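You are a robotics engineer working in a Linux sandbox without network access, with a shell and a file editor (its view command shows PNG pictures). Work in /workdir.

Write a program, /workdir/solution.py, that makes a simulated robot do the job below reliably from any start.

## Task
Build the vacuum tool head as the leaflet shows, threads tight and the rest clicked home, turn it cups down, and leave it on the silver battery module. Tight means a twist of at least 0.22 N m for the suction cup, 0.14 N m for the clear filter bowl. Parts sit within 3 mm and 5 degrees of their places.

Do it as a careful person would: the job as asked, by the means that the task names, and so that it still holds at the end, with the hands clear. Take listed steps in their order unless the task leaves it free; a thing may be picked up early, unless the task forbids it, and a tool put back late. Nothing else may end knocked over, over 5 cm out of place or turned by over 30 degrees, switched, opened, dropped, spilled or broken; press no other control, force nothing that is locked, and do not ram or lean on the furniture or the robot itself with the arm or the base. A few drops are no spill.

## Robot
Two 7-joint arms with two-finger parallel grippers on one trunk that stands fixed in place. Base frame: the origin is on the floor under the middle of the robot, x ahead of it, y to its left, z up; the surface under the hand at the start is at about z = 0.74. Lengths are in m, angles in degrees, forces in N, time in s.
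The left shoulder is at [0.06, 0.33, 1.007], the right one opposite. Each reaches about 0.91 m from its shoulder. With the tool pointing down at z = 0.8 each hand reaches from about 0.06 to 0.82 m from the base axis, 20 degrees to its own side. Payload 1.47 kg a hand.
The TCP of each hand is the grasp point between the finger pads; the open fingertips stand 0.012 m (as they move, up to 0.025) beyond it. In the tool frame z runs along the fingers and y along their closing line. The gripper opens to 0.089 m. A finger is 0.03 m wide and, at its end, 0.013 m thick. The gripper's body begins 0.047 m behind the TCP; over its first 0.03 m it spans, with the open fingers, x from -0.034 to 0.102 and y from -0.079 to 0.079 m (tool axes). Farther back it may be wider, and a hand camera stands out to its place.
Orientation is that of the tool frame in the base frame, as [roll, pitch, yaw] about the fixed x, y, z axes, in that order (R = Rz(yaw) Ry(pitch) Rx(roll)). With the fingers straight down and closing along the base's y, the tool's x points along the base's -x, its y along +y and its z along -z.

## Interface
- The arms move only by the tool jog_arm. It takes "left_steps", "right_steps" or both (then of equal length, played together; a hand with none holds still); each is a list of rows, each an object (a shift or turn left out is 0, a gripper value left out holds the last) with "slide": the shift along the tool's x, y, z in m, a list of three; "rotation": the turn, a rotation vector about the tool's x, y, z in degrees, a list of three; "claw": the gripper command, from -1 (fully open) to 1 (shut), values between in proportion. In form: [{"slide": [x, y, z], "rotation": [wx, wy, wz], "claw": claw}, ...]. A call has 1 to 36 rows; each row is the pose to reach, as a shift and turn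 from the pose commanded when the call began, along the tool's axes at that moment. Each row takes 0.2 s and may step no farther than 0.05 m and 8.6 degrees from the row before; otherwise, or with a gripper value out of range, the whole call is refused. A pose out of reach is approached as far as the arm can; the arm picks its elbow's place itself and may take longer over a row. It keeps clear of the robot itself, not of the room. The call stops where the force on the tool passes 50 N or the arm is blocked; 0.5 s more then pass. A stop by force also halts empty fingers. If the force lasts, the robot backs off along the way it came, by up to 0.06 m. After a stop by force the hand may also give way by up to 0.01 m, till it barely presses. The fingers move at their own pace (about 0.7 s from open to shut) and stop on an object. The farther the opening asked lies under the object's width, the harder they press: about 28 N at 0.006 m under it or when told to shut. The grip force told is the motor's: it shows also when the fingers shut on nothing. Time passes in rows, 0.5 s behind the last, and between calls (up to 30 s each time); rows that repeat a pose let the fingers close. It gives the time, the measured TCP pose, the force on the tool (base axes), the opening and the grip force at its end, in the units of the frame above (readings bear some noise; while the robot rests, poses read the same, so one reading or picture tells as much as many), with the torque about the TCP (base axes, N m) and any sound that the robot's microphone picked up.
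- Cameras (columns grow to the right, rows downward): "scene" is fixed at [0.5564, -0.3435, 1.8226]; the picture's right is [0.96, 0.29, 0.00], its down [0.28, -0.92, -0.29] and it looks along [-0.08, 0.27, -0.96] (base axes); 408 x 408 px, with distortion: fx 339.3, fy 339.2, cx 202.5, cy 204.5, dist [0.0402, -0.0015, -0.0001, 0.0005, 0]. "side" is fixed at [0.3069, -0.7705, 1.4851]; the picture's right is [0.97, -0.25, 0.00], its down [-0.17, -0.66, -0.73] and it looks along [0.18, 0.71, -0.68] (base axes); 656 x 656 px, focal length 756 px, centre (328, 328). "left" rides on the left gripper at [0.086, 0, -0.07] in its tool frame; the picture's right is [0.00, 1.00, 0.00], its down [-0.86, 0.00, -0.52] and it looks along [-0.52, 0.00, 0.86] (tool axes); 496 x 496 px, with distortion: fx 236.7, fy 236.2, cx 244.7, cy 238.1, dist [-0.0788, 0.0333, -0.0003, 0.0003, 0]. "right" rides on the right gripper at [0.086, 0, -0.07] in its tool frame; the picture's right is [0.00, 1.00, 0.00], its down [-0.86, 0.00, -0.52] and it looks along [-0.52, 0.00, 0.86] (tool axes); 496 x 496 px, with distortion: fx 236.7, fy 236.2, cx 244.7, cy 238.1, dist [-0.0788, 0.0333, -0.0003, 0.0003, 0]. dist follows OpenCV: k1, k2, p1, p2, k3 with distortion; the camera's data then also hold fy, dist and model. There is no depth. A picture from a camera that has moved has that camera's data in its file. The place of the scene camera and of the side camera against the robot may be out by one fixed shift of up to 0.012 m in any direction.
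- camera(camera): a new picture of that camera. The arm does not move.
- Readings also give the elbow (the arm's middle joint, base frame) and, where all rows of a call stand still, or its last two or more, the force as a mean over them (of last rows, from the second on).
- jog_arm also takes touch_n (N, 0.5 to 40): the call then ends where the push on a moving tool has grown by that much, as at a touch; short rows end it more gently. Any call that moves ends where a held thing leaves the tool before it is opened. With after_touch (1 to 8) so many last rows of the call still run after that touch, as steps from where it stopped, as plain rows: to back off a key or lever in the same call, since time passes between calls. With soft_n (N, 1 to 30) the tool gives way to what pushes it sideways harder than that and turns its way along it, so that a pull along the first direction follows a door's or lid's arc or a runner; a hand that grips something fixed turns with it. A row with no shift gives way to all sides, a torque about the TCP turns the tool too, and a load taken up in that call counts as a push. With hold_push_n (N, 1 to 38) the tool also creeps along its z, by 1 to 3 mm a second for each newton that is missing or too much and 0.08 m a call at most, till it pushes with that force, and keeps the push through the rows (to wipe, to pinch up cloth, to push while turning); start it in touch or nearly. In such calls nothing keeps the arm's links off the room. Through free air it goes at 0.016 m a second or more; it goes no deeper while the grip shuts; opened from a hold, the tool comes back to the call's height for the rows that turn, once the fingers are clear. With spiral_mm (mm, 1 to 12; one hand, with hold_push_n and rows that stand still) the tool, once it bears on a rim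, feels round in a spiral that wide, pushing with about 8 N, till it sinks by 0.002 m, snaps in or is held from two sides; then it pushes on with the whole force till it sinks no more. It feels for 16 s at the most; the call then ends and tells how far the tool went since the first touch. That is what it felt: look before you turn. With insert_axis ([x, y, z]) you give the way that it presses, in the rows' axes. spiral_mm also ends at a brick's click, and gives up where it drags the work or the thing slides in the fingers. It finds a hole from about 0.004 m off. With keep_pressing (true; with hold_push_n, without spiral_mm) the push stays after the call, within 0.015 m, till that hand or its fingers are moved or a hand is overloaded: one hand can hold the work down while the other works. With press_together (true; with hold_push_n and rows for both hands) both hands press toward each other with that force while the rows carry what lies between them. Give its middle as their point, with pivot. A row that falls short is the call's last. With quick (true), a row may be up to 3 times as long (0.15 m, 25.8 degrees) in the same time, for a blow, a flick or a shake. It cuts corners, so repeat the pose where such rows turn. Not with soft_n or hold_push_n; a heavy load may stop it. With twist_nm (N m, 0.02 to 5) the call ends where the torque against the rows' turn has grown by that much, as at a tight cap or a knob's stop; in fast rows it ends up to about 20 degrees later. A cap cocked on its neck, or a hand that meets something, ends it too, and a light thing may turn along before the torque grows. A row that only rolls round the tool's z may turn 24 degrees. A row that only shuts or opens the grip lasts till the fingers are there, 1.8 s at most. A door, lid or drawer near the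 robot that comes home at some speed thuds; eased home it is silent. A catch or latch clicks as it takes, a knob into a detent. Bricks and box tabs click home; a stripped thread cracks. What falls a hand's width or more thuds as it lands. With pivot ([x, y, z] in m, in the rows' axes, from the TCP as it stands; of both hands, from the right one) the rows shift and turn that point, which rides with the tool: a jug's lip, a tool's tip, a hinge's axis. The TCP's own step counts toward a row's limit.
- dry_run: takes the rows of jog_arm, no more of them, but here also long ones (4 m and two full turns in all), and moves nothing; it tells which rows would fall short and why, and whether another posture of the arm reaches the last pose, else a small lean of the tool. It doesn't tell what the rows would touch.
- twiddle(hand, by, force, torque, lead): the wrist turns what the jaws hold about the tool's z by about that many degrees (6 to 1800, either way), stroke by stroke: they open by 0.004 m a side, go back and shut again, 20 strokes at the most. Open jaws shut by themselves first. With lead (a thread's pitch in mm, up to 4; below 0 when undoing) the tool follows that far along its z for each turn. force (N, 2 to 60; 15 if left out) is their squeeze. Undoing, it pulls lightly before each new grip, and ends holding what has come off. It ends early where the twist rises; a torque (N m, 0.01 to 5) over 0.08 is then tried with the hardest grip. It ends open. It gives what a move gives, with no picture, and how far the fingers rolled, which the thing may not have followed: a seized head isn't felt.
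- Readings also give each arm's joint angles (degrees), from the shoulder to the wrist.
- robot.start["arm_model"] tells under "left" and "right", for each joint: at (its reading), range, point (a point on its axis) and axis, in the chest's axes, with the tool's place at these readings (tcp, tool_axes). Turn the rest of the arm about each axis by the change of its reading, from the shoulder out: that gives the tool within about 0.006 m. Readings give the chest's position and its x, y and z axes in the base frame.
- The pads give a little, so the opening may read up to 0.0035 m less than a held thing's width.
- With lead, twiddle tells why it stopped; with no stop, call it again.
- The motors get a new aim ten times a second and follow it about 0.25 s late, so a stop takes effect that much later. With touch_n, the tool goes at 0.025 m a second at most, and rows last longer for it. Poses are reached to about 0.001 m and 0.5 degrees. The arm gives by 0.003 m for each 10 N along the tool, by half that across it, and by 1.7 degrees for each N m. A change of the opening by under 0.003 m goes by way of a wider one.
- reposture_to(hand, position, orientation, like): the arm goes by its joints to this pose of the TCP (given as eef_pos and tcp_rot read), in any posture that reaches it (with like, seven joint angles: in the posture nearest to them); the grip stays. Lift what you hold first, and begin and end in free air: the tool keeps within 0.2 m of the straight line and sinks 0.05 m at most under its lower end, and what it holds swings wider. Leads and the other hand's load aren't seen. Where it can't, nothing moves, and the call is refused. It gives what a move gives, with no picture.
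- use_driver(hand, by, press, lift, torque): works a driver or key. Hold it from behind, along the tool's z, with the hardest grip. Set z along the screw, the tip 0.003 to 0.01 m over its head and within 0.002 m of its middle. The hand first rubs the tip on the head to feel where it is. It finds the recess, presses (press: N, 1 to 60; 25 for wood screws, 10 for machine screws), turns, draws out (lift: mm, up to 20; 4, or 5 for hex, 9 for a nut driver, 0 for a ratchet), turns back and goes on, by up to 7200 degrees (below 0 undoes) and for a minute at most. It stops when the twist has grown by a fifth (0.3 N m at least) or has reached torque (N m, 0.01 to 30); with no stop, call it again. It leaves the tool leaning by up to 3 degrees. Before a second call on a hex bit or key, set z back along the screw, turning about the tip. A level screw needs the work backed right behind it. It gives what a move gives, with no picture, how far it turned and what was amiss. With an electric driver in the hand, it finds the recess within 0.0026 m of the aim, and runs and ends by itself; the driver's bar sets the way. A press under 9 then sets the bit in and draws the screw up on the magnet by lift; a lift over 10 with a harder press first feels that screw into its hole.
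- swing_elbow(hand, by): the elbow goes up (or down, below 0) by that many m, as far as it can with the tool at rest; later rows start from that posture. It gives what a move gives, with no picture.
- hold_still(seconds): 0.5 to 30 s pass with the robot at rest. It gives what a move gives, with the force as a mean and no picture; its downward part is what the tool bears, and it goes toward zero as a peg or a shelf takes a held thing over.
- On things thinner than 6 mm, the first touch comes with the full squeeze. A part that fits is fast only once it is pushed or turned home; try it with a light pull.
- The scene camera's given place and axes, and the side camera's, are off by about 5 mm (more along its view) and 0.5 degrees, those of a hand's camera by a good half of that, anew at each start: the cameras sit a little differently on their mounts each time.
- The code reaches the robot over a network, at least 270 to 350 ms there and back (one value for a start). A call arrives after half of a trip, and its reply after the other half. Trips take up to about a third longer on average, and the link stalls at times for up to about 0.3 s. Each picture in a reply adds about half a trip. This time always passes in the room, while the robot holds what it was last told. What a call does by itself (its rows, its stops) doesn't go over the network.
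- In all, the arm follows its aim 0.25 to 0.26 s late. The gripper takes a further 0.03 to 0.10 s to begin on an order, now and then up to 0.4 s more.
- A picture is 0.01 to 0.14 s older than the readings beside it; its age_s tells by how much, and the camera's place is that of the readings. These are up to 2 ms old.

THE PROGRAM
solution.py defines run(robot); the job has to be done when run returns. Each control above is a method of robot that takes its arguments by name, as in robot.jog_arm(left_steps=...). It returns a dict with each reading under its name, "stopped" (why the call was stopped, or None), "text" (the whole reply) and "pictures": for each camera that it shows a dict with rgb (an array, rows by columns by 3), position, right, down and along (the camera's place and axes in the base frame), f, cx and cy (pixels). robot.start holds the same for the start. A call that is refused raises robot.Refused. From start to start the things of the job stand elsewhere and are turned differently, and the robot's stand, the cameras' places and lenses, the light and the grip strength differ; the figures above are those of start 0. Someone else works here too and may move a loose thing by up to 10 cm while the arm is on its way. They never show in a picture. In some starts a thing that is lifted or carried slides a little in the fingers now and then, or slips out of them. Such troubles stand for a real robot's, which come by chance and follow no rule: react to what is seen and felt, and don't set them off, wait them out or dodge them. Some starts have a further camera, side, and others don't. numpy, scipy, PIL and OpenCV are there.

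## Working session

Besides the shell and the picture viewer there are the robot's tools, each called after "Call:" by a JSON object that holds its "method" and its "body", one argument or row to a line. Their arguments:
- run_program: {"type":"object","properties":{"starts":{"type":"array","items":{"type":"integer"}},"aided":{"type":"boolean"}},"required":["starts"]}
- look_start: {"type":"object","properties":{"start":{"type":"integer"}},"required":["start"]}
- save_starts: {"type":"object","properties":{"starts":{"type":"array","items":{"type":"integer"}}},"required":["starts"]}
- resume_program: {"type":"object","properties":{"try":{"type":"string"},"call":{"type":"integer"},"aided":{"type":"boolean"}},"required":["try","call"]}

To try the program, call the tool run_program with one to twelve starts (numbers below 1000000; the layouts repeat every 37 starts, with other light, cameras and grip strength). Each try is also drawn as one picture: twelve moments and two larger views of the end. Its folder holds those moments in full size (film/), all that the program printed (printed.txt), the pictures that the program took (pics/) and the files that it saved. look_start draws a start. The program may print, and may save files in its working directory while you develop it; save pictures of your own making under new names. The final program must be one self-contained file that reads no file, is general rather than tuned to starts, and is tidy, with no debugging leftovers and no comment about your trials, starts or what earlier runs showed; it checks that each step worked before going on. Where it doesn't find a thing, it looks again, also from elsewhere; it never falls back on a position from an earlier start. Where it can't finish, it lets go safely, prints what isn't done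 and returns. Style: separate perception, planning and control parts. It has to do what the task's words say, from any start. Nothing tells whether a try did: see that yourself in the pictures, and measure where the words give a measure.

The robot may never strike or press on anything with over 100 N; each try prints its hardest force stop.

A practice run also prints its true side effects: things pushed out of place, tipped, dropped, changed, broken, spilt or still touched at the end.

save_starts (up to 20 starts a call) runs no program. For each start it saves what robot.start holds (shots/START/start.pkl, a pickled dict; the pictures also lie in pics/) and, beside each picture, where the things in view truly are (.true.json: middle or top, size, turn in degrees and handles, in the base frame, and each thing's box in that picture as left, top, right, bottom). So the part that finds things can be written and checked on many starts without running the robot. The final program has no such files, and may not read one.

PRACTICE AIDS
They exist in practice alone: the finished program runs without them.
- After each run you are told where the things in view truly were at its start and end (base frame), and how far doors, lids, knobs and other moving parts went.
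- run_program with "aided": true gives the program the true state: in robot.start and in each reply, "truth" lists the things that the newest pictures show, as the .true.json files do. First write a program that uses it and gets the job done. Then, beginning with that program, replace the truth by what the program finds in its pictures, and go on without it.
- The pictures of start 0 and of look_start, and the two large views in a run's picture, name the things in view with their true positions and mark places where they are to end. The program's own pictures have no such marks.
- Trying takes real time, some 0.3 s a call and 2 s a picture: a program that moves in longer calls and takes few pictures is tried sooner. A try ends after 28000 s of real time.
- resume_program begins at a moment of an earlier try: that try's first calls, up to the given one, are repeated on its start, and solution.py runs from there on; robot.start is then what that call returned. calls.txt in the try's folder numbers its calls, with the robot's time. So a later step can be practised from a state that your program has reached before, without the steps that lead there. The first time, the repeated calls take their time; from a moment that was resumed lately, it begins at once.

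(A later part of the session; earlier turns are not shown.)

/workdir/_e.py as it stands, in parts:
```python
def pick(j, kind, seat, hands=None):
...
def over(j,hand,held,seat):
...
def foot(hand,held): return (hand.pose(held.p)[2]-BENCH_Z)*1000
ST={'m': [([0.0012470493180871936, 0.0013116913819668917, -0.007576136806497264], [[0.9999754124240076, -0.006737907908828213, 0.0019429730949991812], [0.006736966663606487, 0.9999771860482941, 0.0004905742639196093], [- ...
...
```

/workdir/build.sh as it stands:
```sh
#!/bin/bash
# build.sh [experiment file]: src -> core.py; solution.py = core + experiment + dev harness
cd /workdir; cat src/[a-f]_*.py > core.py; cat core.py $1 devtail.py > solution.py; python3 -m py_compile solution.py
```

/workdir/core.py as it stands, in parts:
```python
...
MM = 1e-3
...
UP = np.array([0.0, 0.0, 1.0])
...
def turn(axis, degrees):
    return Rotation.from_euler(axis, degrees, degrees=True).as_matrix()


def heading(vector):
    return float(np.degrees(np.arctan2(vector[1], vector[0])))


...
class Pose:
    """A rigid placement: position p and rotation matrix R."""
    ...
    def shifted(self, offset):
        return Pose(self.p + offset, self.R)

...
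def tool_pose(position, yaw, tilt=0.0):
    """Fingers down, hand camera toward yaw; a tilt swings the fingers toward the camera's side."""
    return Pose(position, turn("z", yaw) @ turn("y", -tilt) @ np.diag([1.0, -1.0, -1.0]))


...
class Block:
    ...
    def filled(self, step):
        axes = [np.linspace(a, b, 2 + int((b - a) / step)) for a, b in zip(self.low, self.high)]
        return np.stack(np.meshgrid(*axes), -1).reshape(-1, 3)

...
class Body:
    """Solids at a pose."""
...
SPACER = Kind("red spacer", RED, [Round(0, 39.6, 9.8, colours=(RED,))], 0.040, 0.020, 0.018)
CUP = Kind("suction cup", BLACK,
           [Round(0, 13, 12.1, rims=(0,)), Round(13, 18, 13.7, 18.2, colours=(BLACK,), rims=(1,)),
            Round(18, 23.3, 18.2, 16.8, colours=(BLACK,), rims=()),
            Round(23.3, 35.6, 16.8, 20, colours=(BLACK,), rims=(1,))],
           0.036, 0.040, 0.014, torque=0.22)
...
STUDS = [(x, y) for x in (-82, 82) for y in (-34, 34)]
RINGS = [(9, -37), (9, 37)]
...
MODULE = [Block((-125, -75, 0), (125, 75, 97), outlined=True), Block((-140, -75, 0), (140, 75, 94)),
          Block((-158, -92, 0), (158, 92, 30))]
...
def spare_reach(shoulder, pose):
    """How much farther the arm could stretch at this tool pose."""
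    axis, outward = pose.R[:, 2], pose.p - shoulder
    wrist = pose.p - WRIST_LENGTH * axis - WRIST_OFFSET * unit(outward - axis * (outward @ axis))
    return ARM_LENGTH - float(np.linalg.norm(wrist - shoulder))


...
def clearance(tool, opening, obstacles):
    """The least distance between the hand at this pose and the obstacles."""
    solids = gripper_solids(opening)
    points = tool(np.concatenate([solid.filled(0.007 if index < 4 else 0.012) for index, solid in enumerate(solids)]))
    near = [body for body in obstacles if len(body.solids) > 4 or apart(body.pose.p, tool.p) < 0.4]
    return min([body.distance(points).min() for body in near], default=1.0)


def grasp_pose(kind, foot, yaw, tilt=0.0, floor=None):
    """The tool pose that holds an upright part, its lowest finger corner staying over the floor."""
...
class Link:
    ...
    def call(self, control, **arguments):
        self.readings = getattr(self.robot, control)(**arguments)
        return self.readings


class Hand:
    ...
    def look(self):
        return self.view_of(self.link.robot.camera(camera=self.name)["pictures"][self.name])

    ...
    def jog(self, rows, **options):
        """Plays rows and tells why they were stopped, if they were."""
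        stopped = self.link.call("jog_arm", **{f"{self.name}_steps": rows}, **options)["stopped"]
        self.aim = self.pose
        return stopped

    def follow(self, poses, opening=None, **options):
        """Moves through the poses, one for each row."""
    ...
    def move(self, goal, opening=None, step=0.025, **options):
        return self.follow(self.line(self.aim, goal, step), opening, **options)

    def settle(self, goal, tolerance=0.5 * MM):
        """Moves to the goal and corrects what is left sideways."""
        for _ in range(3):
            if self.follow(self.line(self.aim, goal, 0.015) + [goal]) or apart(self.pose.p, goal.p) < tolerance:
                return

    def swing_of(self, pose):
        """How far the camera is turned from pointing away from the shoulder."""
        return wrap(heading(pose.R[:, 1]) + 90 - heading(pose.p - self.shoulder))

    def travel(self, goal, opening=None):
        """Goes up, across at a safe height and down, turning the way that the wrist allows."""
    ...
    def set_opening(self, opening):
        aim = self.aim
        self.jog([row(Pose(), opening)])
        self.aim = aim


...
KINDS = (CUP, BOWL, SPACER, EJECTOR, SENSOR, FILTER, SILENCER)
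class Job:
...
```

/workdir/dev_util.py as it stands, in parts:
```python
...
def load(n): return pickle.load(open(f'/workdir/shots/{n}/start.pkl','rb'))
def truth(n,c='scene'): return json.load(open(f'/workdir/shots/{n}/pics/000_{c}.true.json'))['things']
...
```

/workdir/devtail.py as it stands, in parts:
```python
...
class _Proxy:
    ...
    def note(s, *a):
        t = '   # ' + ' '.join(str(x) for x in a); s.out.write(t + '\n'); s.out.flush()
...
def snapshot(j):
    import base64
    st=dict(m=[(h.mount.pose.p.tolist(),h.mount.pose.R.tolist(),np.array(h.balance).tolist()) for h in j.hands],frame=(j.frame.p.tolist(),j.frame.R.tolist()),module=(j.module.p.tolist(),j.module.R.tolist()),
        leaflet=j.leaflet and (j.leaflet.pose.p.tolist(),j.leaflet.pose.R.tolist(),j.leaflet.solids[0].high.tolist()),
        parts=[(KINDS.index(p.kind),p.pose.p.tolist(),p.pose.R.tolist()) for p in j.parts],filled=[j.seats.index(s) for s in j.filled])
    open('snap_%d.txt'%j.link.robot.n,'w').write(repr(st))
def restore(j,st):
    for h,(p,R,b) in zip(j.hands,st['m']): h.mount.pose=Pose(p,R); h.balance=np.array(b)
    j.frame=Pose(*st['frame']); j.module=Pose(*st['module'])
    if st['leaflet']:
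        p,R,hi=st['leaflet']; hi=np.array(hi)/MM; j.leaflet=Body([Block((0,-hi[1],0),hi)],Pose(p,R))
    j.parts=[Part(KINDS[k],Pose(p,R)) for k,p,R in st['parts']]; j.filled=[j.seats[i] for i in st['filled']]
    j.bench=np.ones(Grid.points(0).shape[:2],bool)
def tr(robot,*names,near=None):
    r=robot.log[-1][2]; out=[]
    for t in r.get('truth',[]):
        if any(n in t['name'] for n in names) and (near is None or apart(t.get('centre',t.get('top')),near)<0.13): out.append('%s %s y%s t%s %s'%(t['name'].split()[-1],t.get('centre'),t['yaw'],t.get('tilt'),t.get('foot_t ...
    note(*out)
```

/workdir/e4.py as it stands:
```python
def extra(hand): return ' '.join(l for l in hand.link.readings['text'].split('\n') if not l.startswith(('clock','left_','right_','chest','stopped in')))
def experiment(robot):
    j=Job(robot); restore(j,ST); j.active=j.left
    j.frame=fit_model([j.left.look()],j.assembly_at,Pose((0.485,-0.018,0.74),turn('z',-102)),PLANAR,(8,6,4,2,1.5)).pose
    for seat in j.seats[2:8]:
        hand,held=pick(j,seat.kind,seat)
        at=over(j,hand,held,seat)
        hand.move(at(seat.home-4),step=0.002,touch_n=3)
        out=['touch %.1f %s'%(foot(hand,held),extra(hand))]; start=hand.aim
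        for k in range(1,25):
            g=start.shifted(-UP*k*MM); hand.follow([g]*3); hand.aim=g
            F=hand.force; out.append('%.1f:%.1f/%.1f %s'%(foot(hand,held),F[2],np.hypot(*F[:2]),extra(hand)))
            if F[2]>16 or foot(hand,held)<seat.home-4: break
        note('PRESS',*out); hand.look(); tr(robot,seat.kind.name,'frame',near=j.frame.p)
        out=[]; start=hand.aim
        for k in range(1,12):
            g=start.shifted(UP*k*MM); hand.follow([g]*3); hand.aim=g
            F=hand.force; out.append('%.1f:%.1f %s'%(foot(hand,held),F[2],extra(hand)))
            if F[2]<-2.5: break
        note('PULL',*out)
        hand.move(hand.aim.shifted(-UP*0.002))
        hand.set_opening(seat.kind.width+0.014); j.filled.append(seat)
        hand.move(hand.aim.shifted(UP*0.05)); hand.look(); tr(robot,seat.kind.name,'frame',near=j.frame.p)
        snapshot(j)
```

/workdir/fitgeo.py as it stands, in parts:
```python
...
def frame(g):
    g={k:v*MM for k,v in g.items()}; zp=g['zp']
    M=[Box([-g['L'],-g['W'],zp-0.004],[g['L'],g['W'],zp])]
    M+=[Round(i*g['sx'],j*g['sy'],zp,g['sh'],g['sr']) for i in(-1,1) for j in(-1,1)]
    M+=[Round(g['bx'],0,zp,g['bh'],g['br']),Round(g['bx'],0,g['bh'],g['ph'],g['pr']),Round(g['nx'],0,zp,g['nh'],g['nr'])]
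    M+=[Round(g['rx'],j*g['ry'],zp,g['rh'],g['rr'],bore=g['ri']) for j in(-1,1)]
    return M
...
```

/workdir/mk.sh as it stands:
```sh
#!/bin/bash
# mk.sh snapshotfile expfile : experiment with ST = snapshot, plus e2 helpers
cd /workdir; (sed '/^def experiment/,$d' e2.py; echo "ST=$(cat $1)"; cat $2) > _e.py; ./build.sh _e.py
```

```bash
cd /workdir && grep -E '#|camera' runs/014_start0/trace.txt | sed 's/experiment>//; s/jog_arm//' | cut -c1-600
```

```text
1 l camera look 
   # PICK yellow ejector left [0.57 0.31 0.74] room 0.02069008794559799 yaw -2.556064399612073
4 l camera pick>look 
   # seen [ 0.57 -0.45  0.  ] 0.9440353460972017
   # held [ 0.95  0.46 30.5 ]
   # SEAT room 0.005543687437634871 yaw -62.64024972897171
9 l camera over>look 
   # frame moved [0.04 0.19 0.   0.   0.   4.05] 0.14308106899261475 427
   # in hand [0.41 0.01 0.33] 0.6725788712501526 109
   # PRESS touch 38.9 left joints allow a turn about the tool's z of: [190.0, -230.0] 38.9:2.0/0.5 left joints allow a turn about the tool's z of: [190.0, -230.0] 38.9:4.5/1.5 left joints allow a turn about the tool's z of: [190.0, -230.0] 38.8:5.5/1.1 left joints allow a turn about the tool's z of: [190.0, -230.0] 38.8:7.5/1.2 left joints allow a turn about the tool's z of: [190.0, -230.0] 38.7:8.6/1.6 left joints allow a turn about the tool's z of: [190.0, -230.0] 38.6:10.2/2.8 left joints allow a turn about the tool's z of: [190.0, -230.0] 38.6:10.2/2.4 left joints allow a turn about the to
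27 l camera look 
   # frame [0.49, -0.02, 0.778] y-90.0 t0 [0.74, 0.816] ejector [0.481, -0.058, 0.796] y-102.0 t3 [0.778, 0.814]
   # PULL 36.9:15.6 left joints allow a turn about the tool's z of: [190.0, -230.0] 36.9:14.5 left joints allow a turn about the tool's z of: [190.0, -230.0] 36.9:13.1 left joints allow a turn about the tool's z of: [190.0, -230.0] 36.9:11.2 left joints allow a turn about the tool's z of: [190.0, -230.0] 37.0:9.3 left joints allow a turn about the tool's z of: [190.0, -230.0] 36.7:7.6 left joints allow a turn about the tool's z of: [190.0, -230.0] 36.7:6.5 left joints allow a turn about the tool's z of: [190.0, -230.0] 36.6:4.7 left joints allow a turn about the tool's z of: [190.0, -230.0] 36
42 l camera look 
   # frame [0.49, -0.02, 0.778] y-90.0 t0 [0.74, 0.816] ejector [0.469, -0.044, 0.78] y-93.0 t78 [0.765, 0.795]
   # PICK black silencer right [ 0.59 -0.15  0.74] room 0.018530201159296236 yaw 88.56989324482606
46 r camera pick>look 
   # seen [ 0.67 -0.48  0.  ] 0.8279352226720648
   # held [ 0.06 -0.01 30.4 ]
   # SEAT room 0.009237919495375233 yaw 33.29944853234299
51 r camera over>look 
   # frame moved [-0.05 -1.19  0.    0.    0.    5.68] 0.21756862103939056 653
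   # in hand [-0.64  0.26 -0.29] 0.6666666865348816 60
   # PRESS touch 47.9 right joints allow a turn about the tool's z of: [180.0, -210.0] 47.1:1.1/0.6 right joints allow a turn about the tool's z of: [180.0, -210.0]
55 r camera look 
   # frame [0.49, -0.02, 0.778] y-90.0 t0 [0.74, 0.816] silencer [0.48, -0.056, 0.799] y-166.0 t0 [0.787, 0.811]
   # PULL 48.1:0.1 right joints allow a turn about the tool's z of: [180.0, -210.0] 49.3:0.3 right joints allow a turn about the tool's z of: [180.0, -210.0] 50.1:0.1 right joints allow a turn about the tool's z of: [180.0, -210.0] 51.0:-0.1 right joints allow a turn about the tool's z of: [180.0, -210.0] 52.0:0.1 right joints allow a turn about the tool's z of: [180.0, -210.0] 53.0:-0.1 right joints allow a turn about the tool's z of: [180.0, -210.0] 54.1:0.2 right joints allow a turn about the tool's z of: [180.0, -210.0] 55.0:-0.1 right joints allow a turn about the tool's z of: [180.0, -21
70 r camera look 
   # frame [0.49, -0.02, 0.778] y-90.0 t0 [0.74, 0.816] silencer [0.462, -0.087, 0.776] y30.0 t90 [0.765, 0.787]
   # PICK orange tipped sensor right [ 0.4  -0.    0.74] room 0.014918171996833263 yaw 14.008854139104308
73 r camera pick>look 
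   # seen [ 0.67 -1.03  0.  ] 0.9008695652173913
   # held [-0.11 -0.76 40.8 ]
   # SEAT room 0.005903844432880269 yaw -1.6163986843398632
78 r camera over>look 
   # frame moved [-0.32 -0.37  0.    0.    0.   -1.39] 0.20351040363311768 767
   # in hand [-0.49  0.3   0.31] 0.5376043319702148 80
   # PRESS touch 38.1 right joints allow a turn about the tool's z of: [140.0, -250.0] 38.1:2.1/0.7 right joints allow a turn about the tool's z of: [140.0, -250.0] 38.1:5.0/1.7 right joints allow a turn about the tool's z of: [140.0, -250.0] 38.0:6.5/2.8 right joints allow a turn about the tool's z of: [140.0, -250.0] 38.0:8.8/3.1 right joints allow a turn about the tool's z of: [140.0, -250.0] 38.2:10.1/3.1 right joints allow a turn about the tool's z of: [140.0, -250.0] 38.2:12.0/3.6 right joints allow a turn about the tool's z of: [140.0, -250.0] 38.2:13.4/4.1 right joints allow a turn abo
90 r camera look 
   # frame [0.49, -0.02, 0.778] y-90.0 t0 [0.74, 0.816] sensor [0.45, -0.022, 0.796] y111.0 t0 [0.778, 0.814]
   # PULL 37.9:13.6 right joints allow a turn about the tool's z of: [140.0, -250.0] 37.9:11.4 right joints allow a turn about the tool's z of: [140.0, -250.0] 38.0:9.2 right joints allow a turn about the tool's z of: [140.0, -250.0] 38.0:7.8 right joints allow a turn about the tool's z of: [140.0, -250.0] 38.0:6.3 right joints allow a turn about the tool's z of: [140.0, -250.0] 38.0:4.6 right joints allow a turn about the tool's z of: [140.0, -250.0] 38.0:3.0 right joints allow a turn about the tool's z of: [140.0, -250.0] 37.9:2.7 right joints allow a turn about the tool's z of: [140.0, -250
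105 r camera look 
   # frame [0.49, -0.02, 0.778] y-90.0 t0 [0.74, 0.816] sensor [0.448, -0.023, 0.796] y111.0 t0 [0.778, 0.814]
   # PICK orange tipped sensor left [0.61 0.11 0.74] room 0.012207612646146232 yaw -21.27927871273248
109 l camera pick>look 
   # seen [ 0.19 -0.18  0.  ] 0.9342105263157895
   # held [ 0.41 -0.52 40.3 ]
   # SEAT room 0.005446516687604577 yaw -18.546516563581967
114 l camera over>look 
   # frame moved [ 1.62 -0.86  0.    0.    0.   14.19] 0.23384016752243042 484
   # in hand [-0.39 -0.03  0.5 ] 0.8358674049377441 74
   # PRESS touch 37.9 left joints allow a turn about the tool's z of: [230.0, -190.0] 37.8:2.1/0.7 left joints allow a turn about the tool's z of: [230.0, -190.0] 37.8:3.5/0.6 left joints allow a turn about the tool's z of: [230.0, -190.0] 37.8:5.2/0.3 left joints allow a turn about the tool's z of: [230.0, -190.0] 37.8:7.6/3.1 left joints allow a turn about the tool's z of: [230.0, -190.0] 37.8:8.7/2.0 left joints allow a turn about the tool's z of: [230.0, -190.0] 37.8:10.3/2.4 left joints allow a turn about the tool's z of: [230.0, -190.0] 37.8:11.9/4.2 left joints allow a turn about the to
130 l camera look 
   # frame [0.49, -0.02, 0.778] y-90.0 t0 [0.74, 0.816] sensor [0.524, -0.038, 0.796] y-63.0 t0 [0.778, 0.814] sensor [0.448, -0.023, 0.796] y111.0 t0 [0.778, 0.814]
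   # PULL 37.8:15.0 left joints allow a turn about the tool's z of: [230.0, -190.0] 37.8:13.8 left joints allow a turn about the tool's z of: [230.0, -190.0] 37.8:11.7 left joints allow a turn about the tool's z of: [230.0, -190.0] 37.8:10.6 left joints allow a turn about the tool's z of: [230.0, -190.0] 37.9:8.5 left joints allow a turn about the tool's z of: [230.0, -190.0] 37.9:6.7 left joints allow a turn about the tool's z of: [230.0, -190.0] 37.9:5.1 left joints allow a turn about the tool's z of: [230.0, -190.0] 37.8:4.4 left joints allow a turn about the tool's z of: [230.0, -190.0] 37
145 l camera look 
   # frame [0.49, -0.02, 0.778] y-90.0 t0 [0.74, 0.816] sensor [0.523, -0.037, 0.796] y-63.0 t0 [0.778, 0.814] sensor [0.448, -0.023, 0.796] y111.0 t0 [0.778, 0.814]
   # PICK red spacer left [0.5  0.24 0.74] room 0.029165115294359365 yaw -11.468192139344701
148 l camera pick>look 
   # seen [ 0.57 -0.27  0.  ] 0.6533333333333333
   # held [ 0.19 -0.22 42.2 ]
   # SEAT room 0.012462268637308772 yaw -33.147512776981614
153 l camera over>look 
   # frame moved [0.02 0.09 0.   0.   0.   1.66] 0.2587131857872009 806
   # in hand [ 0.82  0.1  -0.5 ] 0.9460369944572449 94
   # PRESS touch 76.1 left joints allow a turn about the tool's z of: [210.0, -170.0] 76.1:2.4/0.4 left joints allow a turn about the tool's z of: [210.0, -170.0] 76.1:4.7/1.0 left joints allow a turn about the tool's z of: [210.0, -170.0] 75.9:5.8/1.0 left joints allow a turn about the tool's z of: [210.0, -170.0] 75.9:7.2/1.1 left joints allow a turn about the tool's z of: [210.0, -170.0] 75.4:8.5/0.6 left joints allow a turn about the tool's z of: [210.0, -170.0] 75.1:9.7/0.3 left joints allow a turn about the tool's z of: [210.0, -170.0] 74.5:9.4/0.8 left joints allow a turn about the tool
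180 l camera look 
   # frame [0.492, -0.01, 0.778] y-81.0 t0 [0.74, 0.816] spacer [0.467, 0.064, 0.821] y-130.0 t32 [0.799, 0.844]
   # PULL 58.6:12.0 left joints allow a turn about the tool's z of: [210.0, -170.0] stops so far: 1, the hardest at 50 N 58.6:10.0 left joints allow a turn about the tool's z of: [210.0, -170.0] stops so far: 1, the hardest at 50 N 58.7:7.5 left joints allow a turn about the tool's z of: [210.0, -170.0] stops so far: 1, the hardest at 50 N 58.7:5.1 left joints allow a turn about the tool's z of: [210.0, -170.0] stops so far: 1, the hardest at 50 N 58.8:3.6 left joints allow a turn about the tool's z of: [210.0, -170.0] stops so far: 1, the hardest at 50 N 58.8:0.8 left joints allow a turn abou
195 l camera look 
   # frame [0.492, -0.01, 0.778] y-81.0 t0 [0.74, 0.816] spacer [0.484, 0.059, 0.777] y-116.0 t90 [0.763, 0.79]
   # PICK red spacer left [0.63 0.16 0.74] room 0.03284401869809109 yaw -16.356357242898586
198 l camera pick>look 
   # seen [-0.34  0.05  0.  ] 0.5697777777777778
   # held [ 0.22  0.83 43.3 ]
   # SEAT room 0.012457996458117052 yaw -30.261462224581077
203 l camera over>look 
   # frame moved [ 0.58 -0.46  0.    0.    0.   21.55] 0.12703578174114227 767
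   # in hand [ 1.57  0.18 -0.72] 0.8975101113319397 92
   # PRESS touch 26.8 left joints allow a turn about the tool's z of: [210.0, -210.0] stops so far: 1, the hardest at 50 N 26.7:2.3/0.7 left joints allow a turn about the tool's z of: [210.0, -210.0] stops so far: 1, the hardest at 50 N 26.7:4.3/1.4 left joints allow a turn about the tool's z of: [210.0, -210.0] stops so far: 1, the hardest at 50 N 26.7:6.1/2.1 left joints allow a turn about the tool's z of: [210.0, -210.0] stops so far: 1, the hardest at 50 N 26.7:7.8/2.6 left joints allow a turn about the tool's z of: [210.0, -210.0] stops so far: 1, the hardest at 50 N 26.7:8.7/1.8 left joi
223 l camera look 
   # frame [0.493, -0.01, 0.778] y-81.0 t0 [0.74, 0.816] spacer [0.538, 0.051, 0.787] y-158.0 t6 [0.765, 0.808] spacer [0.485, 0.059, 0.776] y-116.0 t90 [0.763, 0.79]
   # PULL 21.4:14.6 left joints allow a turn about the tool's z of: [210.0, -210.0] stops so far: 1, the hardest at 50 N 21.4:12.9 left joints allow a turn about the tool's z of: [210.0, -210.0] stops so far: 1, the hardest at 50 N 21.4:11.1 left joints allow a turn about the tool's z of: [210.0, -210.0] stops so far: 1, the hardest at 50 N 21.4:9.4 left joints allow a turn about the tool's z of: [210.0, -210.0] stops so far: 1, the hardest at 50 N 21.6:8.2 left joints allow a turn about the tool's z of: [210.0, -210.0] stops so far: 1, the hardest at 50 N 21.9:7.0 left joints allow a turn abo
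238 l camera look 
   # frame [0.492, -0.01, 0.778] y-81.0 t0 [0.74, 0.816] spacer [0.553, 0.065, 0.75] y83.0 t90 [0.737, 0.762] spacer [0.484, 0.059, 0.777] y-116.0 t90 [0.763, 0.79]
```

```bash
cd /workdir && sed -n '54,64p' runs/014_start0/calls.txt; python3 - <<'E'
import pickle
L=pickle.load(open('/workdir/runs/014_start0/log.pkl','rb'))
print(L[0][2]['text'][:400]); print([t for t in L[1][2]['truth'] if 'bowl' in t['name'] or 'frame' in t['name']])
E
grep -n "50 N" runs/014_start0/trace.txt | head -2 | cut -c1-400; grep -B8 -m1 "50 N" runs/014_start0/trace.txt | cut -c1-140
```

```text
54 108.6 s jog_arm
55 110.4 s jog_arm
56 108.3 s camera
57 120.4 s twiddle
58 120.5 s camera
59 122.2 s jog_arm
60 123.7 s jog_arm
61 124.0 s camera
62 124.5 s camera
63 127.8 s jog_arm
64 129.7 s jog_arm
taken
[{'name': 'tool head frame', 'centre': [0.49, -0.02, 0.778], 'size': [0.2, 0.098, 0.076], 'yaw': -90.0, 'tilt': 0, 'foot_top_z': [0.74, 0.816]}, {'name': 'clear filter bowl', 'centre': [0.49, 0.006, 0.791], 'size': [0.033, 0.031, 0.038], 'yaw': 17.0, 'tilt': 0, 'foot_top_z': [0.772, 0.81]}]
219:173 l jog_arm experiment  t=391 p[465.2  64.6 841.1] r[-179.9, 0.3, -33.4] F[1.5 0.3 9.8] T[-0.02, 0.0, 0.03] o19.6 g29 stopped in row 3 (left hand): the force on the tool passed its limit at 50 N (the readings are from after the stop); the commanded pose is now the measured one
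226:   # PRESS touch 76.1 left joints allow a turn about the tool's z of: [210.0, -170.0] 76.1:2.4/0.4 left joints allow a turn about the tool's z of: [210.0, -170.0] 76.1:4.7/1.0 left joints allow a turn about the tool's z of: [210.0, -170.0] 75.9:5.8/1.0 left joints allow a turn about the tool's z of: [210.0, -170.0] 75.9:7.2/1.1 left joints allow a turn about the tool's z of: [210.0, -170.0] 75
165 l jog_arm experiment  t=379 p[469.6  62.7 856.1] r[179.9, -0.9, -33.4] F[ 1.5 -1.4 11.9] T[-0.05, 0.01, -0.02] o20.1 g28 
166 l jog_arm experiment  t=381 p[469.7  62.5 855.9] r[179.9, -0.9, -33.4] F[ 2.  -0.6 12. ] T[-0.06, 0.06, 0.04] o20.1 g28 
167 l jog_arm experiment  t=382 p[470.3  62.8 855.1] r[179.9, -1.0, -33.4] F[ 2.4 -1.6 13.4] T[-0.09, 0.1, 0.04] o20.1 g28 
168 l jog_arm experiment  t=384 p[471.1  62.4 853.5] r[-179.8, -0.7, -33.3] F[ 2.8 -1.9 13.4] T[-0.08, 0.04, 0.0] o20.1 g28 
169 l jog_arm experiment  t=385 p[471.2  62.7 853.2] r[-179.8, -0.7, -33.3] F[ 3.7 -1.6 13.3] T[-0.06, 0.01, -0.01] o20.1 g28 
170 l jog_arm experiment  t=387 p[471.7  63.3 851.8] r[-179.8, -0.7, -33.2] F[ 4.4 -1.3 12.6] T[-0.04, 0.03, 0.04] o20.1 g28 
171 l jog_arm experiment  t=388 p[471.5  63.3 850.7] r[-179.8, -0.6, -33.2] F[ 4.3 -1.4 12.4] T[0.0, 0.02, 0.01] o20.1 g28 
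172 l jog_arm experiment  t=389 p[471.   62.9 849.5] r[-179.7, -0.6, -33.2] F[ 4.6 -0.8 12.6] T[0.0, 0.07, 0.03] o20.1 g28 
173 l jog_arm experiment  t=391 p[465.2  64.6 841.1] r[-179.9, 0.3, -33.4] F[1.5 0.3 9.8] T[-0.02, 0.0, 0.03] o19.6 g29 stopped in row 3 (le
```

```bash
cd /workdir && sed -i "s/Pose((0.485,-0.018,0.74),turn('z',-102))/j.frame/; s/'chest','stopped in')/'chest','stopped in','left j','right j','stops')/" e4.py && ./mk.sh runs/011_start0/snap_61.txt e4.py
```

```text
(no output)
```

Call:
{"method": "resume_program", "body": {
  "try": "runs/011_start0",
  "call": 61,
  "aided": true
}}

```text
start 0: the program ran to its end; ended at 500 s after 241 calls; force stops 0; side effects: none; picture: runs/015_start0/film.png
truly, at the start (base frame, m): silver battery module top [0.56, -0.35, 0.837], turned -90.0 degrees; tool head frame middle [0.49, -0.02, 0.778], turned -90.0 degrees; red spacer middle [0.631, 0.162, 0.76], turned -143.0 degrees; red spacer middle [0.498, 0.241, 0.76], turned -104.0 degrees; red spacer middle [0.475, 0.125, 0.76], turned 179.0 degrees; red spacer middle [0.678, -0.097, 0.76], turned -131.0 degrees; white filter middle [0.623, -0.053, 0.752], turned 139.0 degrees; suction cup middle [0.437, 0.267, 0.758], turned -175.0 degrees; suction cup middle [0.579, 0.222, 0.758], turned -112.0 degrees; suction cup middle [0.67, 0.036, 0.758], turned -37.0 degrees; suction cup middle [0.469, 0.354, 0.758], turned -162.0 degrees; clear filter bowl middle [0.401, 0.088, 0.759], turned -24.0 degrees; yellow ejector middle [0.574, 0.307, 0.757], turned -49.0 degrees; black silencer middle [0.586, -0.153, 0.752], turned -110.0 degrees; orange tipped sensor middle [0.615, 0.114, 0.758], turned -66.0 degrees; orange tipped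 sensor middle [0.399, -0.004, 0.758], turned 128.0 degrees
truly, at the end (base frame, m): silver battery module top [0.56, -0.35, 0.837], turned -90.0 degrees; tool head frame middle [0.488, -0.02, 0.778], turned -89.0 degrees; red spacer middle [0.521, 0.063, 0.787], turned -157.0 degrees; red spacer middle [0.452, 0.062, 0.787], turned -128.0 degrees; red spacer middle [0.475, 0.125, 0.76], turned 179.0 degrees; red spacer middle [0.678, -0.097, 0.76], turned -131.0 degrees; suction cup middle [0.437, 0.267, 0.758], turned -175.0 degrees; suction cup middle [0.579, 0.222, 0.758], turned -112.0 degrees; suction cup middle [0.67, 0.036, 0.758], turned -37.0 degrees; suction cup middle [0.469, 0.354, 0.758], turned -162.0 degrees; clear filter bowl middle [0.488, 0.006, 0.791], turned 18.0 degrees; yellow ejector middle [0.489, -0.056, 0.785], turned -98.0 degrees; black silencer middle [0.489, -0.056, 0.805], turned -166.0 degrees; orange tipped sensor middle [0.525, -0.029, 0.785], turned -52.0 degrees; orange tipped sensor middle [0.451, -0.03, 0.785], turned 101.0 degrees; leaflet middle [0.87, 0.014, 0.873], turned -84.0 degrees
cpu 6
```

```bash
cd /workdir && grep -E '#' runs/015_start0/trace.txt | grep -v -E 'SEAT|seen' | cut -c1-400
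```

```text
   # PICK yellow ejector left [0.57 0.31 0.74] room 0.02069008794559799 yaw -2.556064399612073
   # held [ 0.78  0.12 30.3 ]
   # frame moved [-0.06 -0.1   0.    0.    0.   -1.19] 0.8439946174621582 429
   # in hand [ 0.2  -0.18  0.65] 0.6239162683486938 110
   # PRESS touch 28.3  28.2:2.0/0.0  28.0:4.2/0.8  27.3:5.0/0.8 heard: snap 27.3:7.2/2.3  27.3:8.5/3.4  27.3:8.6/3.8  27.3:12.4/5.8  27.3:12.2/5.8  27.2:13.9/5.9  26.9:15.2/6.2  26.8:16.7/5.9 
   # frame [0.49, -0.021, 0.778] y-90.0 t0 [0.74, 0.816] ejector [0.49, -0.057, 0.785] y-98.0 t0 [0.767, 0.802]
   # PULL 26.8:14.8  26.8:12.6  26.8:10.7  26.8:9.3  26.8:7.2  26.8:6.7  26.8:5.4  26.8:3.2  27.0:0.6  27.0:-2.0  27.5:-3.6 
   # frame [0.489, -0.02, 0.778] y-89.0 t0 [0.74, 0.816] ejector [0.489, -0.056, 0.785] y-98.0 t0 [0.767, 0.802]
   # PICK black silencer right [ 0.59 -0.15  0.74] room 0.017684076825307166 yaw 88.56989324482606
   # held [ 0.23  0.8  30.8 ]
   # frame moved [-0.89 -1.56  0.    0.    0.   13.78] 0.7813124656677246 630
   # in hand [-0.54  0.37 -0.45] 0.7037765979766846 62
   # PRESS touch 53.2 heard: snap 53.2:2.7/1.0  53.2:5.0/2.0  53.2:6.6/2.9  53.2:8.7/4.0  53.2:10.6/5.0  53.2:11.7/4.3  53.1:13.7/6.2  53.1:15.2/6.5  53.0:15.2/5.4  52.1:17.3/6.5 
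   # frame [0.489, -0.02, 0.778] y-90.0 t0 [0.74, 0.816] silencer [0.49, -0.056, 0.805] y-166.0 t0 [0.793, 0.817]
   # PULL 52.0:15.4  52.0:13.2  52.0:11.1  52.0:9.1  52.0:6.4  52.0:5.2  52.0:3.1  52.3:2.4  52.2:1.2  52.2:-2.3  53.1:-3.9 
   # frame [0.489, -0.021, 0.778] y-90.0 t0 [0.74, 0.816] silencer [0.489, -0.057, 0.805] y-166.0 t0 [0.793, 0.817]
   # PICK orange tipped sensor right [ 0.4  -0.    0.74] room 0.012769980268611703 yaw 34.00885413910431
   # held [ 0.26 -0.05 41.2 ]
   # frame moved [-0.11 -0.21  0.    0.    0.   -2.49] 0.7753052115440369 766
   # in hand [-0.17  0.23 -0.27] 0.6965737342834473 86
   # PRESS touch 27.0 heard: snap 27.0:-0.1/0.2  26.9:2.2/1.1  26.9:4.5/2.0  26.9:6.8/3.2  26.9:8.6/4.1  26.9:10.9/5.1  26.9:12.7/6.0  26.9:14.0/5.8  26.6:14.3/6.0  26.6:14.5/4.3  26.6:16.5/5.2 
   # frame [0.49, -0.02, 0.778] y-90.0 t0 [0.74, 0.816] sensor [0.453, -0.029, 0.785] y101.0 t0 [0.767, 0.803]
   # PULL 26.6:16.2  26.6:14.7  26.6:12.3  26.6:10.4  26.6:8.2  26.6:6.3  26.6:4.3  26.6:2.8  26.6:2.3  26.6:0.7  26.6:-2.3 
   # frame [0.488, -0.021, 0.778] y-89.0 t0 [0.74, 0.816] sensor [0.451, -0.03, 0.785] y101.0 t0 [0.767, 0.803]
   # PICK orange tipped sensor left [0.61 0.11 0.74] room 0.012207612646146232 yaw -21.27927871273248
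   # held [-1.13  0.01 41.4 ]
   # frame moved [-0.34  1.07  0.    0.    0.   -1.09] 0.79160076379776 472
   # in hand [0.81 0.14 1.83] 0.8042625188827515 78
   # PRESS touch 38.0  37.9:1.5/0.8  35.0:1.5/0.5  34.8:-0.4/0.4  33.6:0.0/0.4  32.6:-0.5/0.3  31.6:-0.0/0.2  31.7:-0.4/0.3  30.3:0.2/0.1  30.0:1.9/0.7  29.1:3.3/1.4 heard: snap 29.1:4.8/1.9  29.1:6.4/2.4  29.1:8.0/3.3  29.1:9.4/4.4  29.1:11.2/5.6  29.1:13.3/5.8  29.1:14.2/5.4  29.1:16.0/6.5 
   # frame [0.489, -0.021, 0.778] y-89.0 t0 [0.74, 0.816] sensor [0.526, -0.03, 0.785] y-53.0 t0 [0.767, 0.803] sensor [0.452, -0.03, 0.785] y101.0 t0 [0.767, 0.803]
   # PULL 29.1:14.1  29.1:12.5  29.1:10.9  29.1:8.4  29.1:7.1  29.1:5.7  29.1:3.6  29.1:2.1  29.0:0.8  29.0:-2.3  29.6:-3.5 
   # frame [0.488, -0.02, 0.778] y-89.0 t0 [0.74, 0.816] sensor [0.526, -0.029, 0.785] y-53.0 t0 [0.767, 0.803] sensor [0.452, -0.029, 0.785] y101.0 t0 [0.767, 0.803]
   # PICK red spacer left [0.5  0.24 0.74] room 0.029165115294359365 yaw -11.468192139344701
   # held [-0.27  0.13 42.2 ]
   # frame moved [-0.03  0.21  0.    0.    0.   -1.66] 0.8214789032936096 752
   # in hand [ 1.12  0.1  -0.4 ] 0.9340618252754211 92
   # PRESS touch 27.0  27.0:2.1/1.0  26.9:4.7/1.9  26.9:6.9/3.2  26.9:9.3/4.2  26.9:11.9/5.8  26.6:13.0/5.7  26.1:13.3/4.6  26.0:13.6/4.5  24.9:13.1/3.7  24.5:14.3/4.1  23.1:13.9/3.5  22.3:14.4/2.8  21.0:14.1/2.4 
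   # frame [0.489, -0.021, 0.778] y-90.0 t0 [0.74, 0.816] spacer [0.455, 0.061, 0.787] y-128.0 t0 [0.767, 0.807]
   # PULL 21.0:11.8  21.0:9.4  21.0:7.5  21.0:5.2  21.3:3.6  21.3:2.1  21.4:0.7  22.2:-0.2  23.1:-0.0  24.2:-0.3  25.0:-0.4 
   # frame [0.488, -0.02, 0.778] y-89.0 t0 [0.74, 0.816] spacer [0.453, 0.062, 0.787] y-128.0 t0 [0.767, 0.807]
   # PICK red spacer left [0.63 0.16 0.74] room 0.03284401869809109 yaw -16.356357242898586
   # held [ 0.01  0.74 42.8 ]
   # frame moved [-0.17  0.21  0.    0.    0.    3.89] 0.7603728771209717 746
   # in hand [ 1.12  0.07 -0.56] 0.9808419346809387 90
   # PRESS touch 26.9  26.9:2.6/1.0  26.9:4.6/1.7  26.9:6.7/2.8  26.9:8.9/3.6  26.9:10.3/4.9  26.8:11.6/3.8  26.2:13.3/5.2  26.2:13.1/5.1  25.2:14.0/3.8  24.3:13.4/4.2  23.5:13.5/4.0  23.4:13.9/1.5  22.4:14.4/1.8  21.4:14.4/1.9 
   # frame [0.489, -0.02, 0.778] y-90.0 t0 [0.74, 0.816] spacer [0.523, 0.062, 0.787] y-157.0 t0 [0.767, 0.807] spacer [0.454, 0.062, 0.787] y-129.0 t0 [0.767, 0.807]
   # PULL 21.4:13.9  21.4:9.6  21.4:7.9  21.4:7.9  21.4:4.8  21.4:3.7  21.4:3.3  21.2:2.4  21.2:0.9  22.4:-0.3  23.6:0.0 
   # frame [0.488, -0.02, 0.778] y-89.0 t0 [0.74, 0.816] spacer [0.521, 0.063, 0.787] y-157.0 t0 [0.767, 0.807] spacer [0.452, 0.062, 0.787] y-128.0 t0 [0.767, 0.807]
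```

```bash
cd /workdir
python3 - <<'E'
import pickle
L=pickle.load(open('/workdir/runs/015_start0/log.pkl','rb'))
for n,k,r in L:
    if 'snap' in r['text']: print([(k,v) for k,v in r.items() if not k.startswith(('left_','right_','truth','text','chest'))]); break
from core import *
from dev_util import *
np.set_printoptions(precision=3,suppress=True)
K={k.name:k for k in KINDS}
for n in range(37):
    s=load(n); T=truth(n)
    sh={h:np.array(s['chest position'])+s['arm_model'][h]['point'][0] for h in('left','right')}
    fr=[t for t in T if 'frame' in t['name']][0]; F=Pose((*fr['centre'][:2],.74),turn('z',fr['yaw']))
    def sp(h,p,z=0.92): return spare_reach(sh[h],tool_pose((p[0],p[1],z),0))*1000
    studs=[F(np.array([*a,0])*MM) for a in STUDS]
    mid=[F(np.array([*a,0])*MM) for a in [(-26,0),(36,0)]+RINGS]
    far=[t for t in T if t['name'] in K and max(sp(h,t['centre']) for h in sh)<12]
    print(n,sh['left'],np.array(fr['centre'][:2]),int(fr['yaw']),'studs L',[int(sp('left',p)) for p in studs],'R',[int(sp('right',p)) for p in studs],'mid',int(min(sp('left',p) for p in mid)),int(min(sp('right',p) for p in mid)),'far',len(far), len(T))
E
```

```text
[('stopped', None), ('clock', 149.7), ("left joints allow a turn about the tool's z of", [200.0, -220.0]), ('heard', 'snap'), ('pictures', {})]
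0 [0.06  0.33  1.007] [ 0.49 -0.02] -90 studs L [216, 162, 114, 68] R [141, 93, 235, 179] mid 111 143 far 0 16
1 [0.06  0.33  1.007] [ 0.473 -0.018] -93 studs L [227, 172, 130, 83] R [147, 103, 250, 197] mid 124 157 far 2 16
2 [0.06  0.33  1.007] [0.387 0.023] -92 studs L [313, 262, 210, 168] R [170, 133, 289, 243] mid 212 194 far 0 16
3 [0.06  0.33  1.007] [0.528 0.001] -97 studs L [189, 129, 112, 59] R [92, 48, 201, 149] mid 92 105 far 3 16
4 [0.06  0.33  1.007] [0.404 0.043] -84 studs L [316, 268, 205, 166] R [155, 112, 260, 208] mid 213 167 far 1 16
5 [0.06  0.33  1.007] [ 0.478 -0.042] -90 studs L [213, 161, 106, 62] R [164, 116, 255, 198] mid 107 164 far 1 16
6 [0.06  0.33  1.007] [0.567 0.117] -139 studs L [136, 82, 208, 147] R [-52, -52, 105, 106] mid 120 2 far 5 16
7 [0.06  0.33  1.007] [0.434 0.048] -83 studs L [297, 247, 188, 147] R [136, 90, 236, 181] mid 194 142 far 0 16
8 [0.06  0.33  1.007] [0.453 0.155] 95 studs L [193, 243, 261, 318] R [106, 155, -2, 39] mid 233 46 far 2 16
9 [0.06  0.33  1.007] [ 0.55  -0.101] 71 studs L [-12, 45, 44, 107] R [181, 232, 78, 120] mid 20 125 far 4 16
10 [0.06  0.33  1.007] [ 0.353 -0.09 ] 100 studs L [100, 124, 235, 266] R [306, 362, 240, 288] mid 162 273 far 0 16
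11 [0.06  0.33  1.007] [0.489 0.037] -93 studs L [241, 183, 158, 107] R [99, 56, 210, 159] mid 143 114 far 1 16
12 [0.06  0.33  1.007] [0.469 0.034] -88 studs L [260, 206, 162, 116] R [120, 74, 223, 169] mid 158 128 far 2 16
13 [0.06  0.33  1.007] [ 0.386 -0.004] 100 studs L [145, 176, 265, 305] R [241, 297, 159, 206] mid 206 198 far 0 16
14 [0.06  0.33  1.007] [ 0.466 -0.076] 102 studs L [41, 73, 168, 207] R [204, 265, 155, 211] mid 104 179 far 2 16
15 [0.06  0.33  1.007] [ 0.404 -0.009] 75 studs L [143, 194, 214, 272] R [265, 302, 141, 170] mid 185 194 far 1 16
16 [0.06  0.33  1.007] [0.421 0.072] -88 studs L [314, 261, 219, 174] R [118, 78, 234, 185] mid 215 138 far 1 16
17 [0.06  0.33  1.007] [ 0.52  -0.109] -100 studs L [135, 77, 44, -6] R [160, 112, 253, 197] mid 31 161 far 4 16
18 [0.06  0.33  1.007] [ 0.444 -0.097] 80 studs L [50, 97, 141, 196] R [261, 312, 167, 209] mid 102 211 far 2 16
19 [0.06  0.33  1.007] [0.49 0.03] -90 studs L [240, 183, 148, 99] R [107, 61, 210, 157] mid 138 116 far 0 16
20 [0.06  0.33  1.007] [0.599 0.051] -1 studs L [146, 178, 9, 35] R [125, 83, -4, -40] mid 63 14 far 5 16
21 [0.06  0.33  1.007] [0.479 0.051] -88 studs L [260, 204, 167, 119] R [101, 56, 206, 152] mid 159 111 far 4 16
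22 [0.06  0.33  1.007] [0.421 0.012] 80 studs L [143, 193, 218, 276] R [234, 277, 116, 150] mid 187 170 far 0 16
23 [0.06  0.33  1.007] [0.526 0.096] 83 studs L [115, 172, 164, 227] R [104, 151, -10, 28] mid 145 41 far 2 16
24 [0.06  0.33  1.007] [ 0.554 -0.055] -86 studs L [151, 98, 42, -2] R [123, 68, 192, 131] mid 43 105 far 3 16
25 [0.06  0.33  1.007] [ 0.449 -0.07 ] 97 studs L [58, 93, 178, 221] R [223, 283, 159, 211] mid 121 191 far 4 16
26 [0.06  0.33  1.007] [ 0.54 -0.02] -90 studs L [176, 120, 81, 32] R [107, 56, 195, 137] mid 72 102 far 5 16
27 [0.06  0.33  1.007] [ 0.521 -0.025] -90 studs L [189, 134, 90, 43] R [123, 73, 212, 155] mid 85 120 far 4 16
28 [0.06  0.33  1.007] [0.417 0.05 ] 99 studs L [160, 198, 265, 312] R [191, 245, 101, 147] mid 220 142 far 3 16
29 [0.06  0.33  1.007] [0.466 0.049] 0 studs L [240, 280, 119, 151] R [220, 172, 103, 63] mid 173 112 far 3 16
30 [0.06  0.33  1.007] [ 0.391 -0.028] -91 studs L [282, 233, 167, 128] R [208, 167, 315, 265] mid 176 223 far 0 16
31 [0.06  0.33  1.007] [0.5   0.011] -95 studs L [218, 160, 135, 84] R [107, 64, 216, 165] mid 120 121 far 2 16
32 [0.06  0.33  1.007] [0.536 0.006] 2 studs L [162, 205, 41, 75] R [199, 160, 65, 33] mid 96 88 far 2 16
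33 [0.06  0.33  1.007] [0.558 0.14 ] -98 studs L [207, 144, 171, 111] R [-25, -63, 101, 56] mid 128 0 far 4 16
34 [0.06  0.33  1.007] [0.376 0.066] 0 studs L [306, 350, 198, 233] R [259, 205, 160, 114] mid 248 156 far 0 16
35 [0.06  0.33  1.007] [0.432 0.119] 92 studs L [193, 242, 267, 323] R [148, 195, 36, 75] mid 237 87 far 1 16
36 [0.06  0.33  1.007] [0.38  0.084] 89 studs L [212, 257, 295, 348] R [210, 253, 91, 126] mid 261 145 far 0 16
```

```bash
cd /workdir && cat > e5.py <<'E'
def extra(hand): return hand.link.readings.get('heard','')
def roll(hand,deg,step=12,lead=1.5,**o):
    n=int(abs(deg)/step)+1
    return hand.jog([{'slide':[0,0,lead*MM*deg*k/n/360],'rotation':[0,0,deg*k/n]} for k in range(1,n+1)],**o)
def tz(hand,n=6):
    return np.mean([hand.link.call('hold_still',seconds=0.5)[hand.name+'_wrist_torque'][2] for _ in range(n)])
def experiment(robot):
    j=Job(robot); restore(j,ST); j.active=j.left
    for seat in j.seats[8:10]:
        hand,held=pick(j,seat.kind,seat)
        at=over(j,hand,held,seat)
        for k in range(3): hand.move(at(24),step=0.002,touch_n=3)
        hand.set_opening(seat.kind.width+0.014); j.filled.append(seat)
        hand.move(hand.aim.shifted(UP*0.07))
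    seat=j.seats[10]
    hand,held=pick(j,CUP,seat,[j.left]); at=over(j,hand,held,seat)
    roll(hand,-(130-hand.swing_of(hand.pose)),24,0); hand.settle(Pose(at(79).p,hand.aim.R))
    hand.look(); tr(robot,'cup','frame',near=j.frame.p); snapshot(j)
    hand.move(hand.aim.shifted(-UP*0.015),step=0.002,touch_n=3); note('foot',foot(hand,held),held.p)
    hand.look(); tr(robot,'cup','frame',near=j.frame.p)
    for k in range(4):
        roll(hand,65,lead=1.25); tr(robot,'cup','frame',near=j.frame.p)
    a=hand.aim
    for dz in (0,1,2,0):
        hand.follow([a.shifted(UP*dz*MM)]*4); hand.aim=a.shifted(UP*dz*MM); note('pull',dz,hand.force,foot(hand,held))
    hand.set_opening(0.052); hand.look(); snapshot(j)
    # the right hand holds the diagonal spacer
    r=j.right; p=j.frame(np.array([82,34,48])*MM)
    g=grasp_pose(SPACER,j.frame(np.array([82,34,27])*MM),heading(p-r.shoulder),35)
    note(clearance(g,0.036,[Body(MODULE,j.module)]))
    r.travel(g.shifted(UP*0.05),0.036); r.move(g,touch_n=4); r.set_opening(0); snapshot(j)
    for stroke in range(7):
        s=hand.swing_of(hand.pose); roll(hand,-(130-s),24,0); hand.set_opening(0)
        st=roll(hand,140,8,1.25,twist_nm=0.12); tr(robot,'cup','frame',near=j.frame.p)
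        if st: break
        hand.set_opening(0.052)
    snapshot(j)
    for k in range(14):
        roll(hand,4,2,1.25); note('tz %.3f'%tz(hand),extra(hand)); tr(robot,'cup',near=j.frame.p)
    hand.look(); robot.camera(camera='side')
E
./mk.sh runs/015_start0/snap_241.txt e5.py; tail -1 runs/015_start0/calls.txt
```

```text
302 499.9 s camera
```

Call:
{"method": "resume_program", "body": {
  "try": "runs/015_start0",
  "call": 302,
  "aided": true
}}

```text
start 0: the program ran to its end; ended at 808 s after 191 calls; force stops 0; side effects: th spacer3 is still touched; picture: runs/016_start0/film.png
truly, at the start (base frame, m): silver battery module top [0.56, -0.35, 0.837], turned -90.0 degrees; tool head frame middle [0.49, -0.02, 0.778], turned -90.0 degrees; red spacer middle [0.631, 0.162, 0.76], turned -143.0 degrees; red spacer middle [0.498, 0.241, 0.76], turned -104.0 degrees; red spacer middle [0.475, 0.125, 0.76], turned 179.0 degrees; red spacer middle [0.678, -0.097, 0.76], turned -131.0 degrees; white filter middle [0.623, -0.053, 0.752], turned 139.0 degrees; suction cup middle [0.437, 0.267, 0.758], turned -175.0 degrees; suction cup middle [0.579, 0.222, 0.758], turned -112.0 degrees; suction cup middle [0.67, 0.036, 0.758], turned -37.0 degrees; suction cup middle [0.469, 0.354, 0.758], turned -162.0 degrees; clear filter bowl middle [0.401, 0.088, 0.759], turned -24.0 degrees; yellow ejector middle [0.574, 0.307, 0.757], turned -49.0 degrees; black silencer middle [0.586, -0.153, 0.752], turned -110.0 degrees; orange tipped sensor middle [0.615, 0.114, 0.758], turned -66.0 degrees; orange tipped sensor middle [0.399, -0.004, 0.758], turned 128.0 degrees
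truly, at the end (base frame, m): silver battery module top [0.56, -0.35, 0.837], turned -90.0 degrees; tool head frame middle [0.487, -0.022, 0.778], turned -87.0 degrees; red spacer middle [0.631, 0.162, 0.76], turned -143.0 degrees; red spacer middle [0.447, 0.058, 0.787], turned -113.0 degrees; red spacer middle [0.457, -0.105, 0.787], turned 162.0 degrees; red spacer middle [0.525, -0.101, 0.787], turned -157.0 degrees; suction cup middle [0.478, 0.055, 0.784], turned 63.0 degrees; suction cup middle [0.579, 0.222, 0.758], turned -112.0 degrees; suction cup middle [0.67, 0.036, 0.758], turned -37.0 degrees; suction cup middle [0.469, 0.354, 0.758], turned -162.0 degrees; clear filter bowl middle [0.485, 0.004, 0.791], turned 21.0 degrees; yellow ejector middle [0.489, -0.058, 0.785], turned -96.0 degrees; black silencer middle [0.489, -0.058, 0.805], turned -165.0 degrees; orange tipped sensor middle [0.524, -0.029, 0.785], turned -52.0 degrees; orange tipped sensor middle [0.45, -0.033, 0.786], turned 111.0 degrees; silver battery module middle [0.56, -0.35, 0.794], turned -90.0 degrees
cpu 4
```

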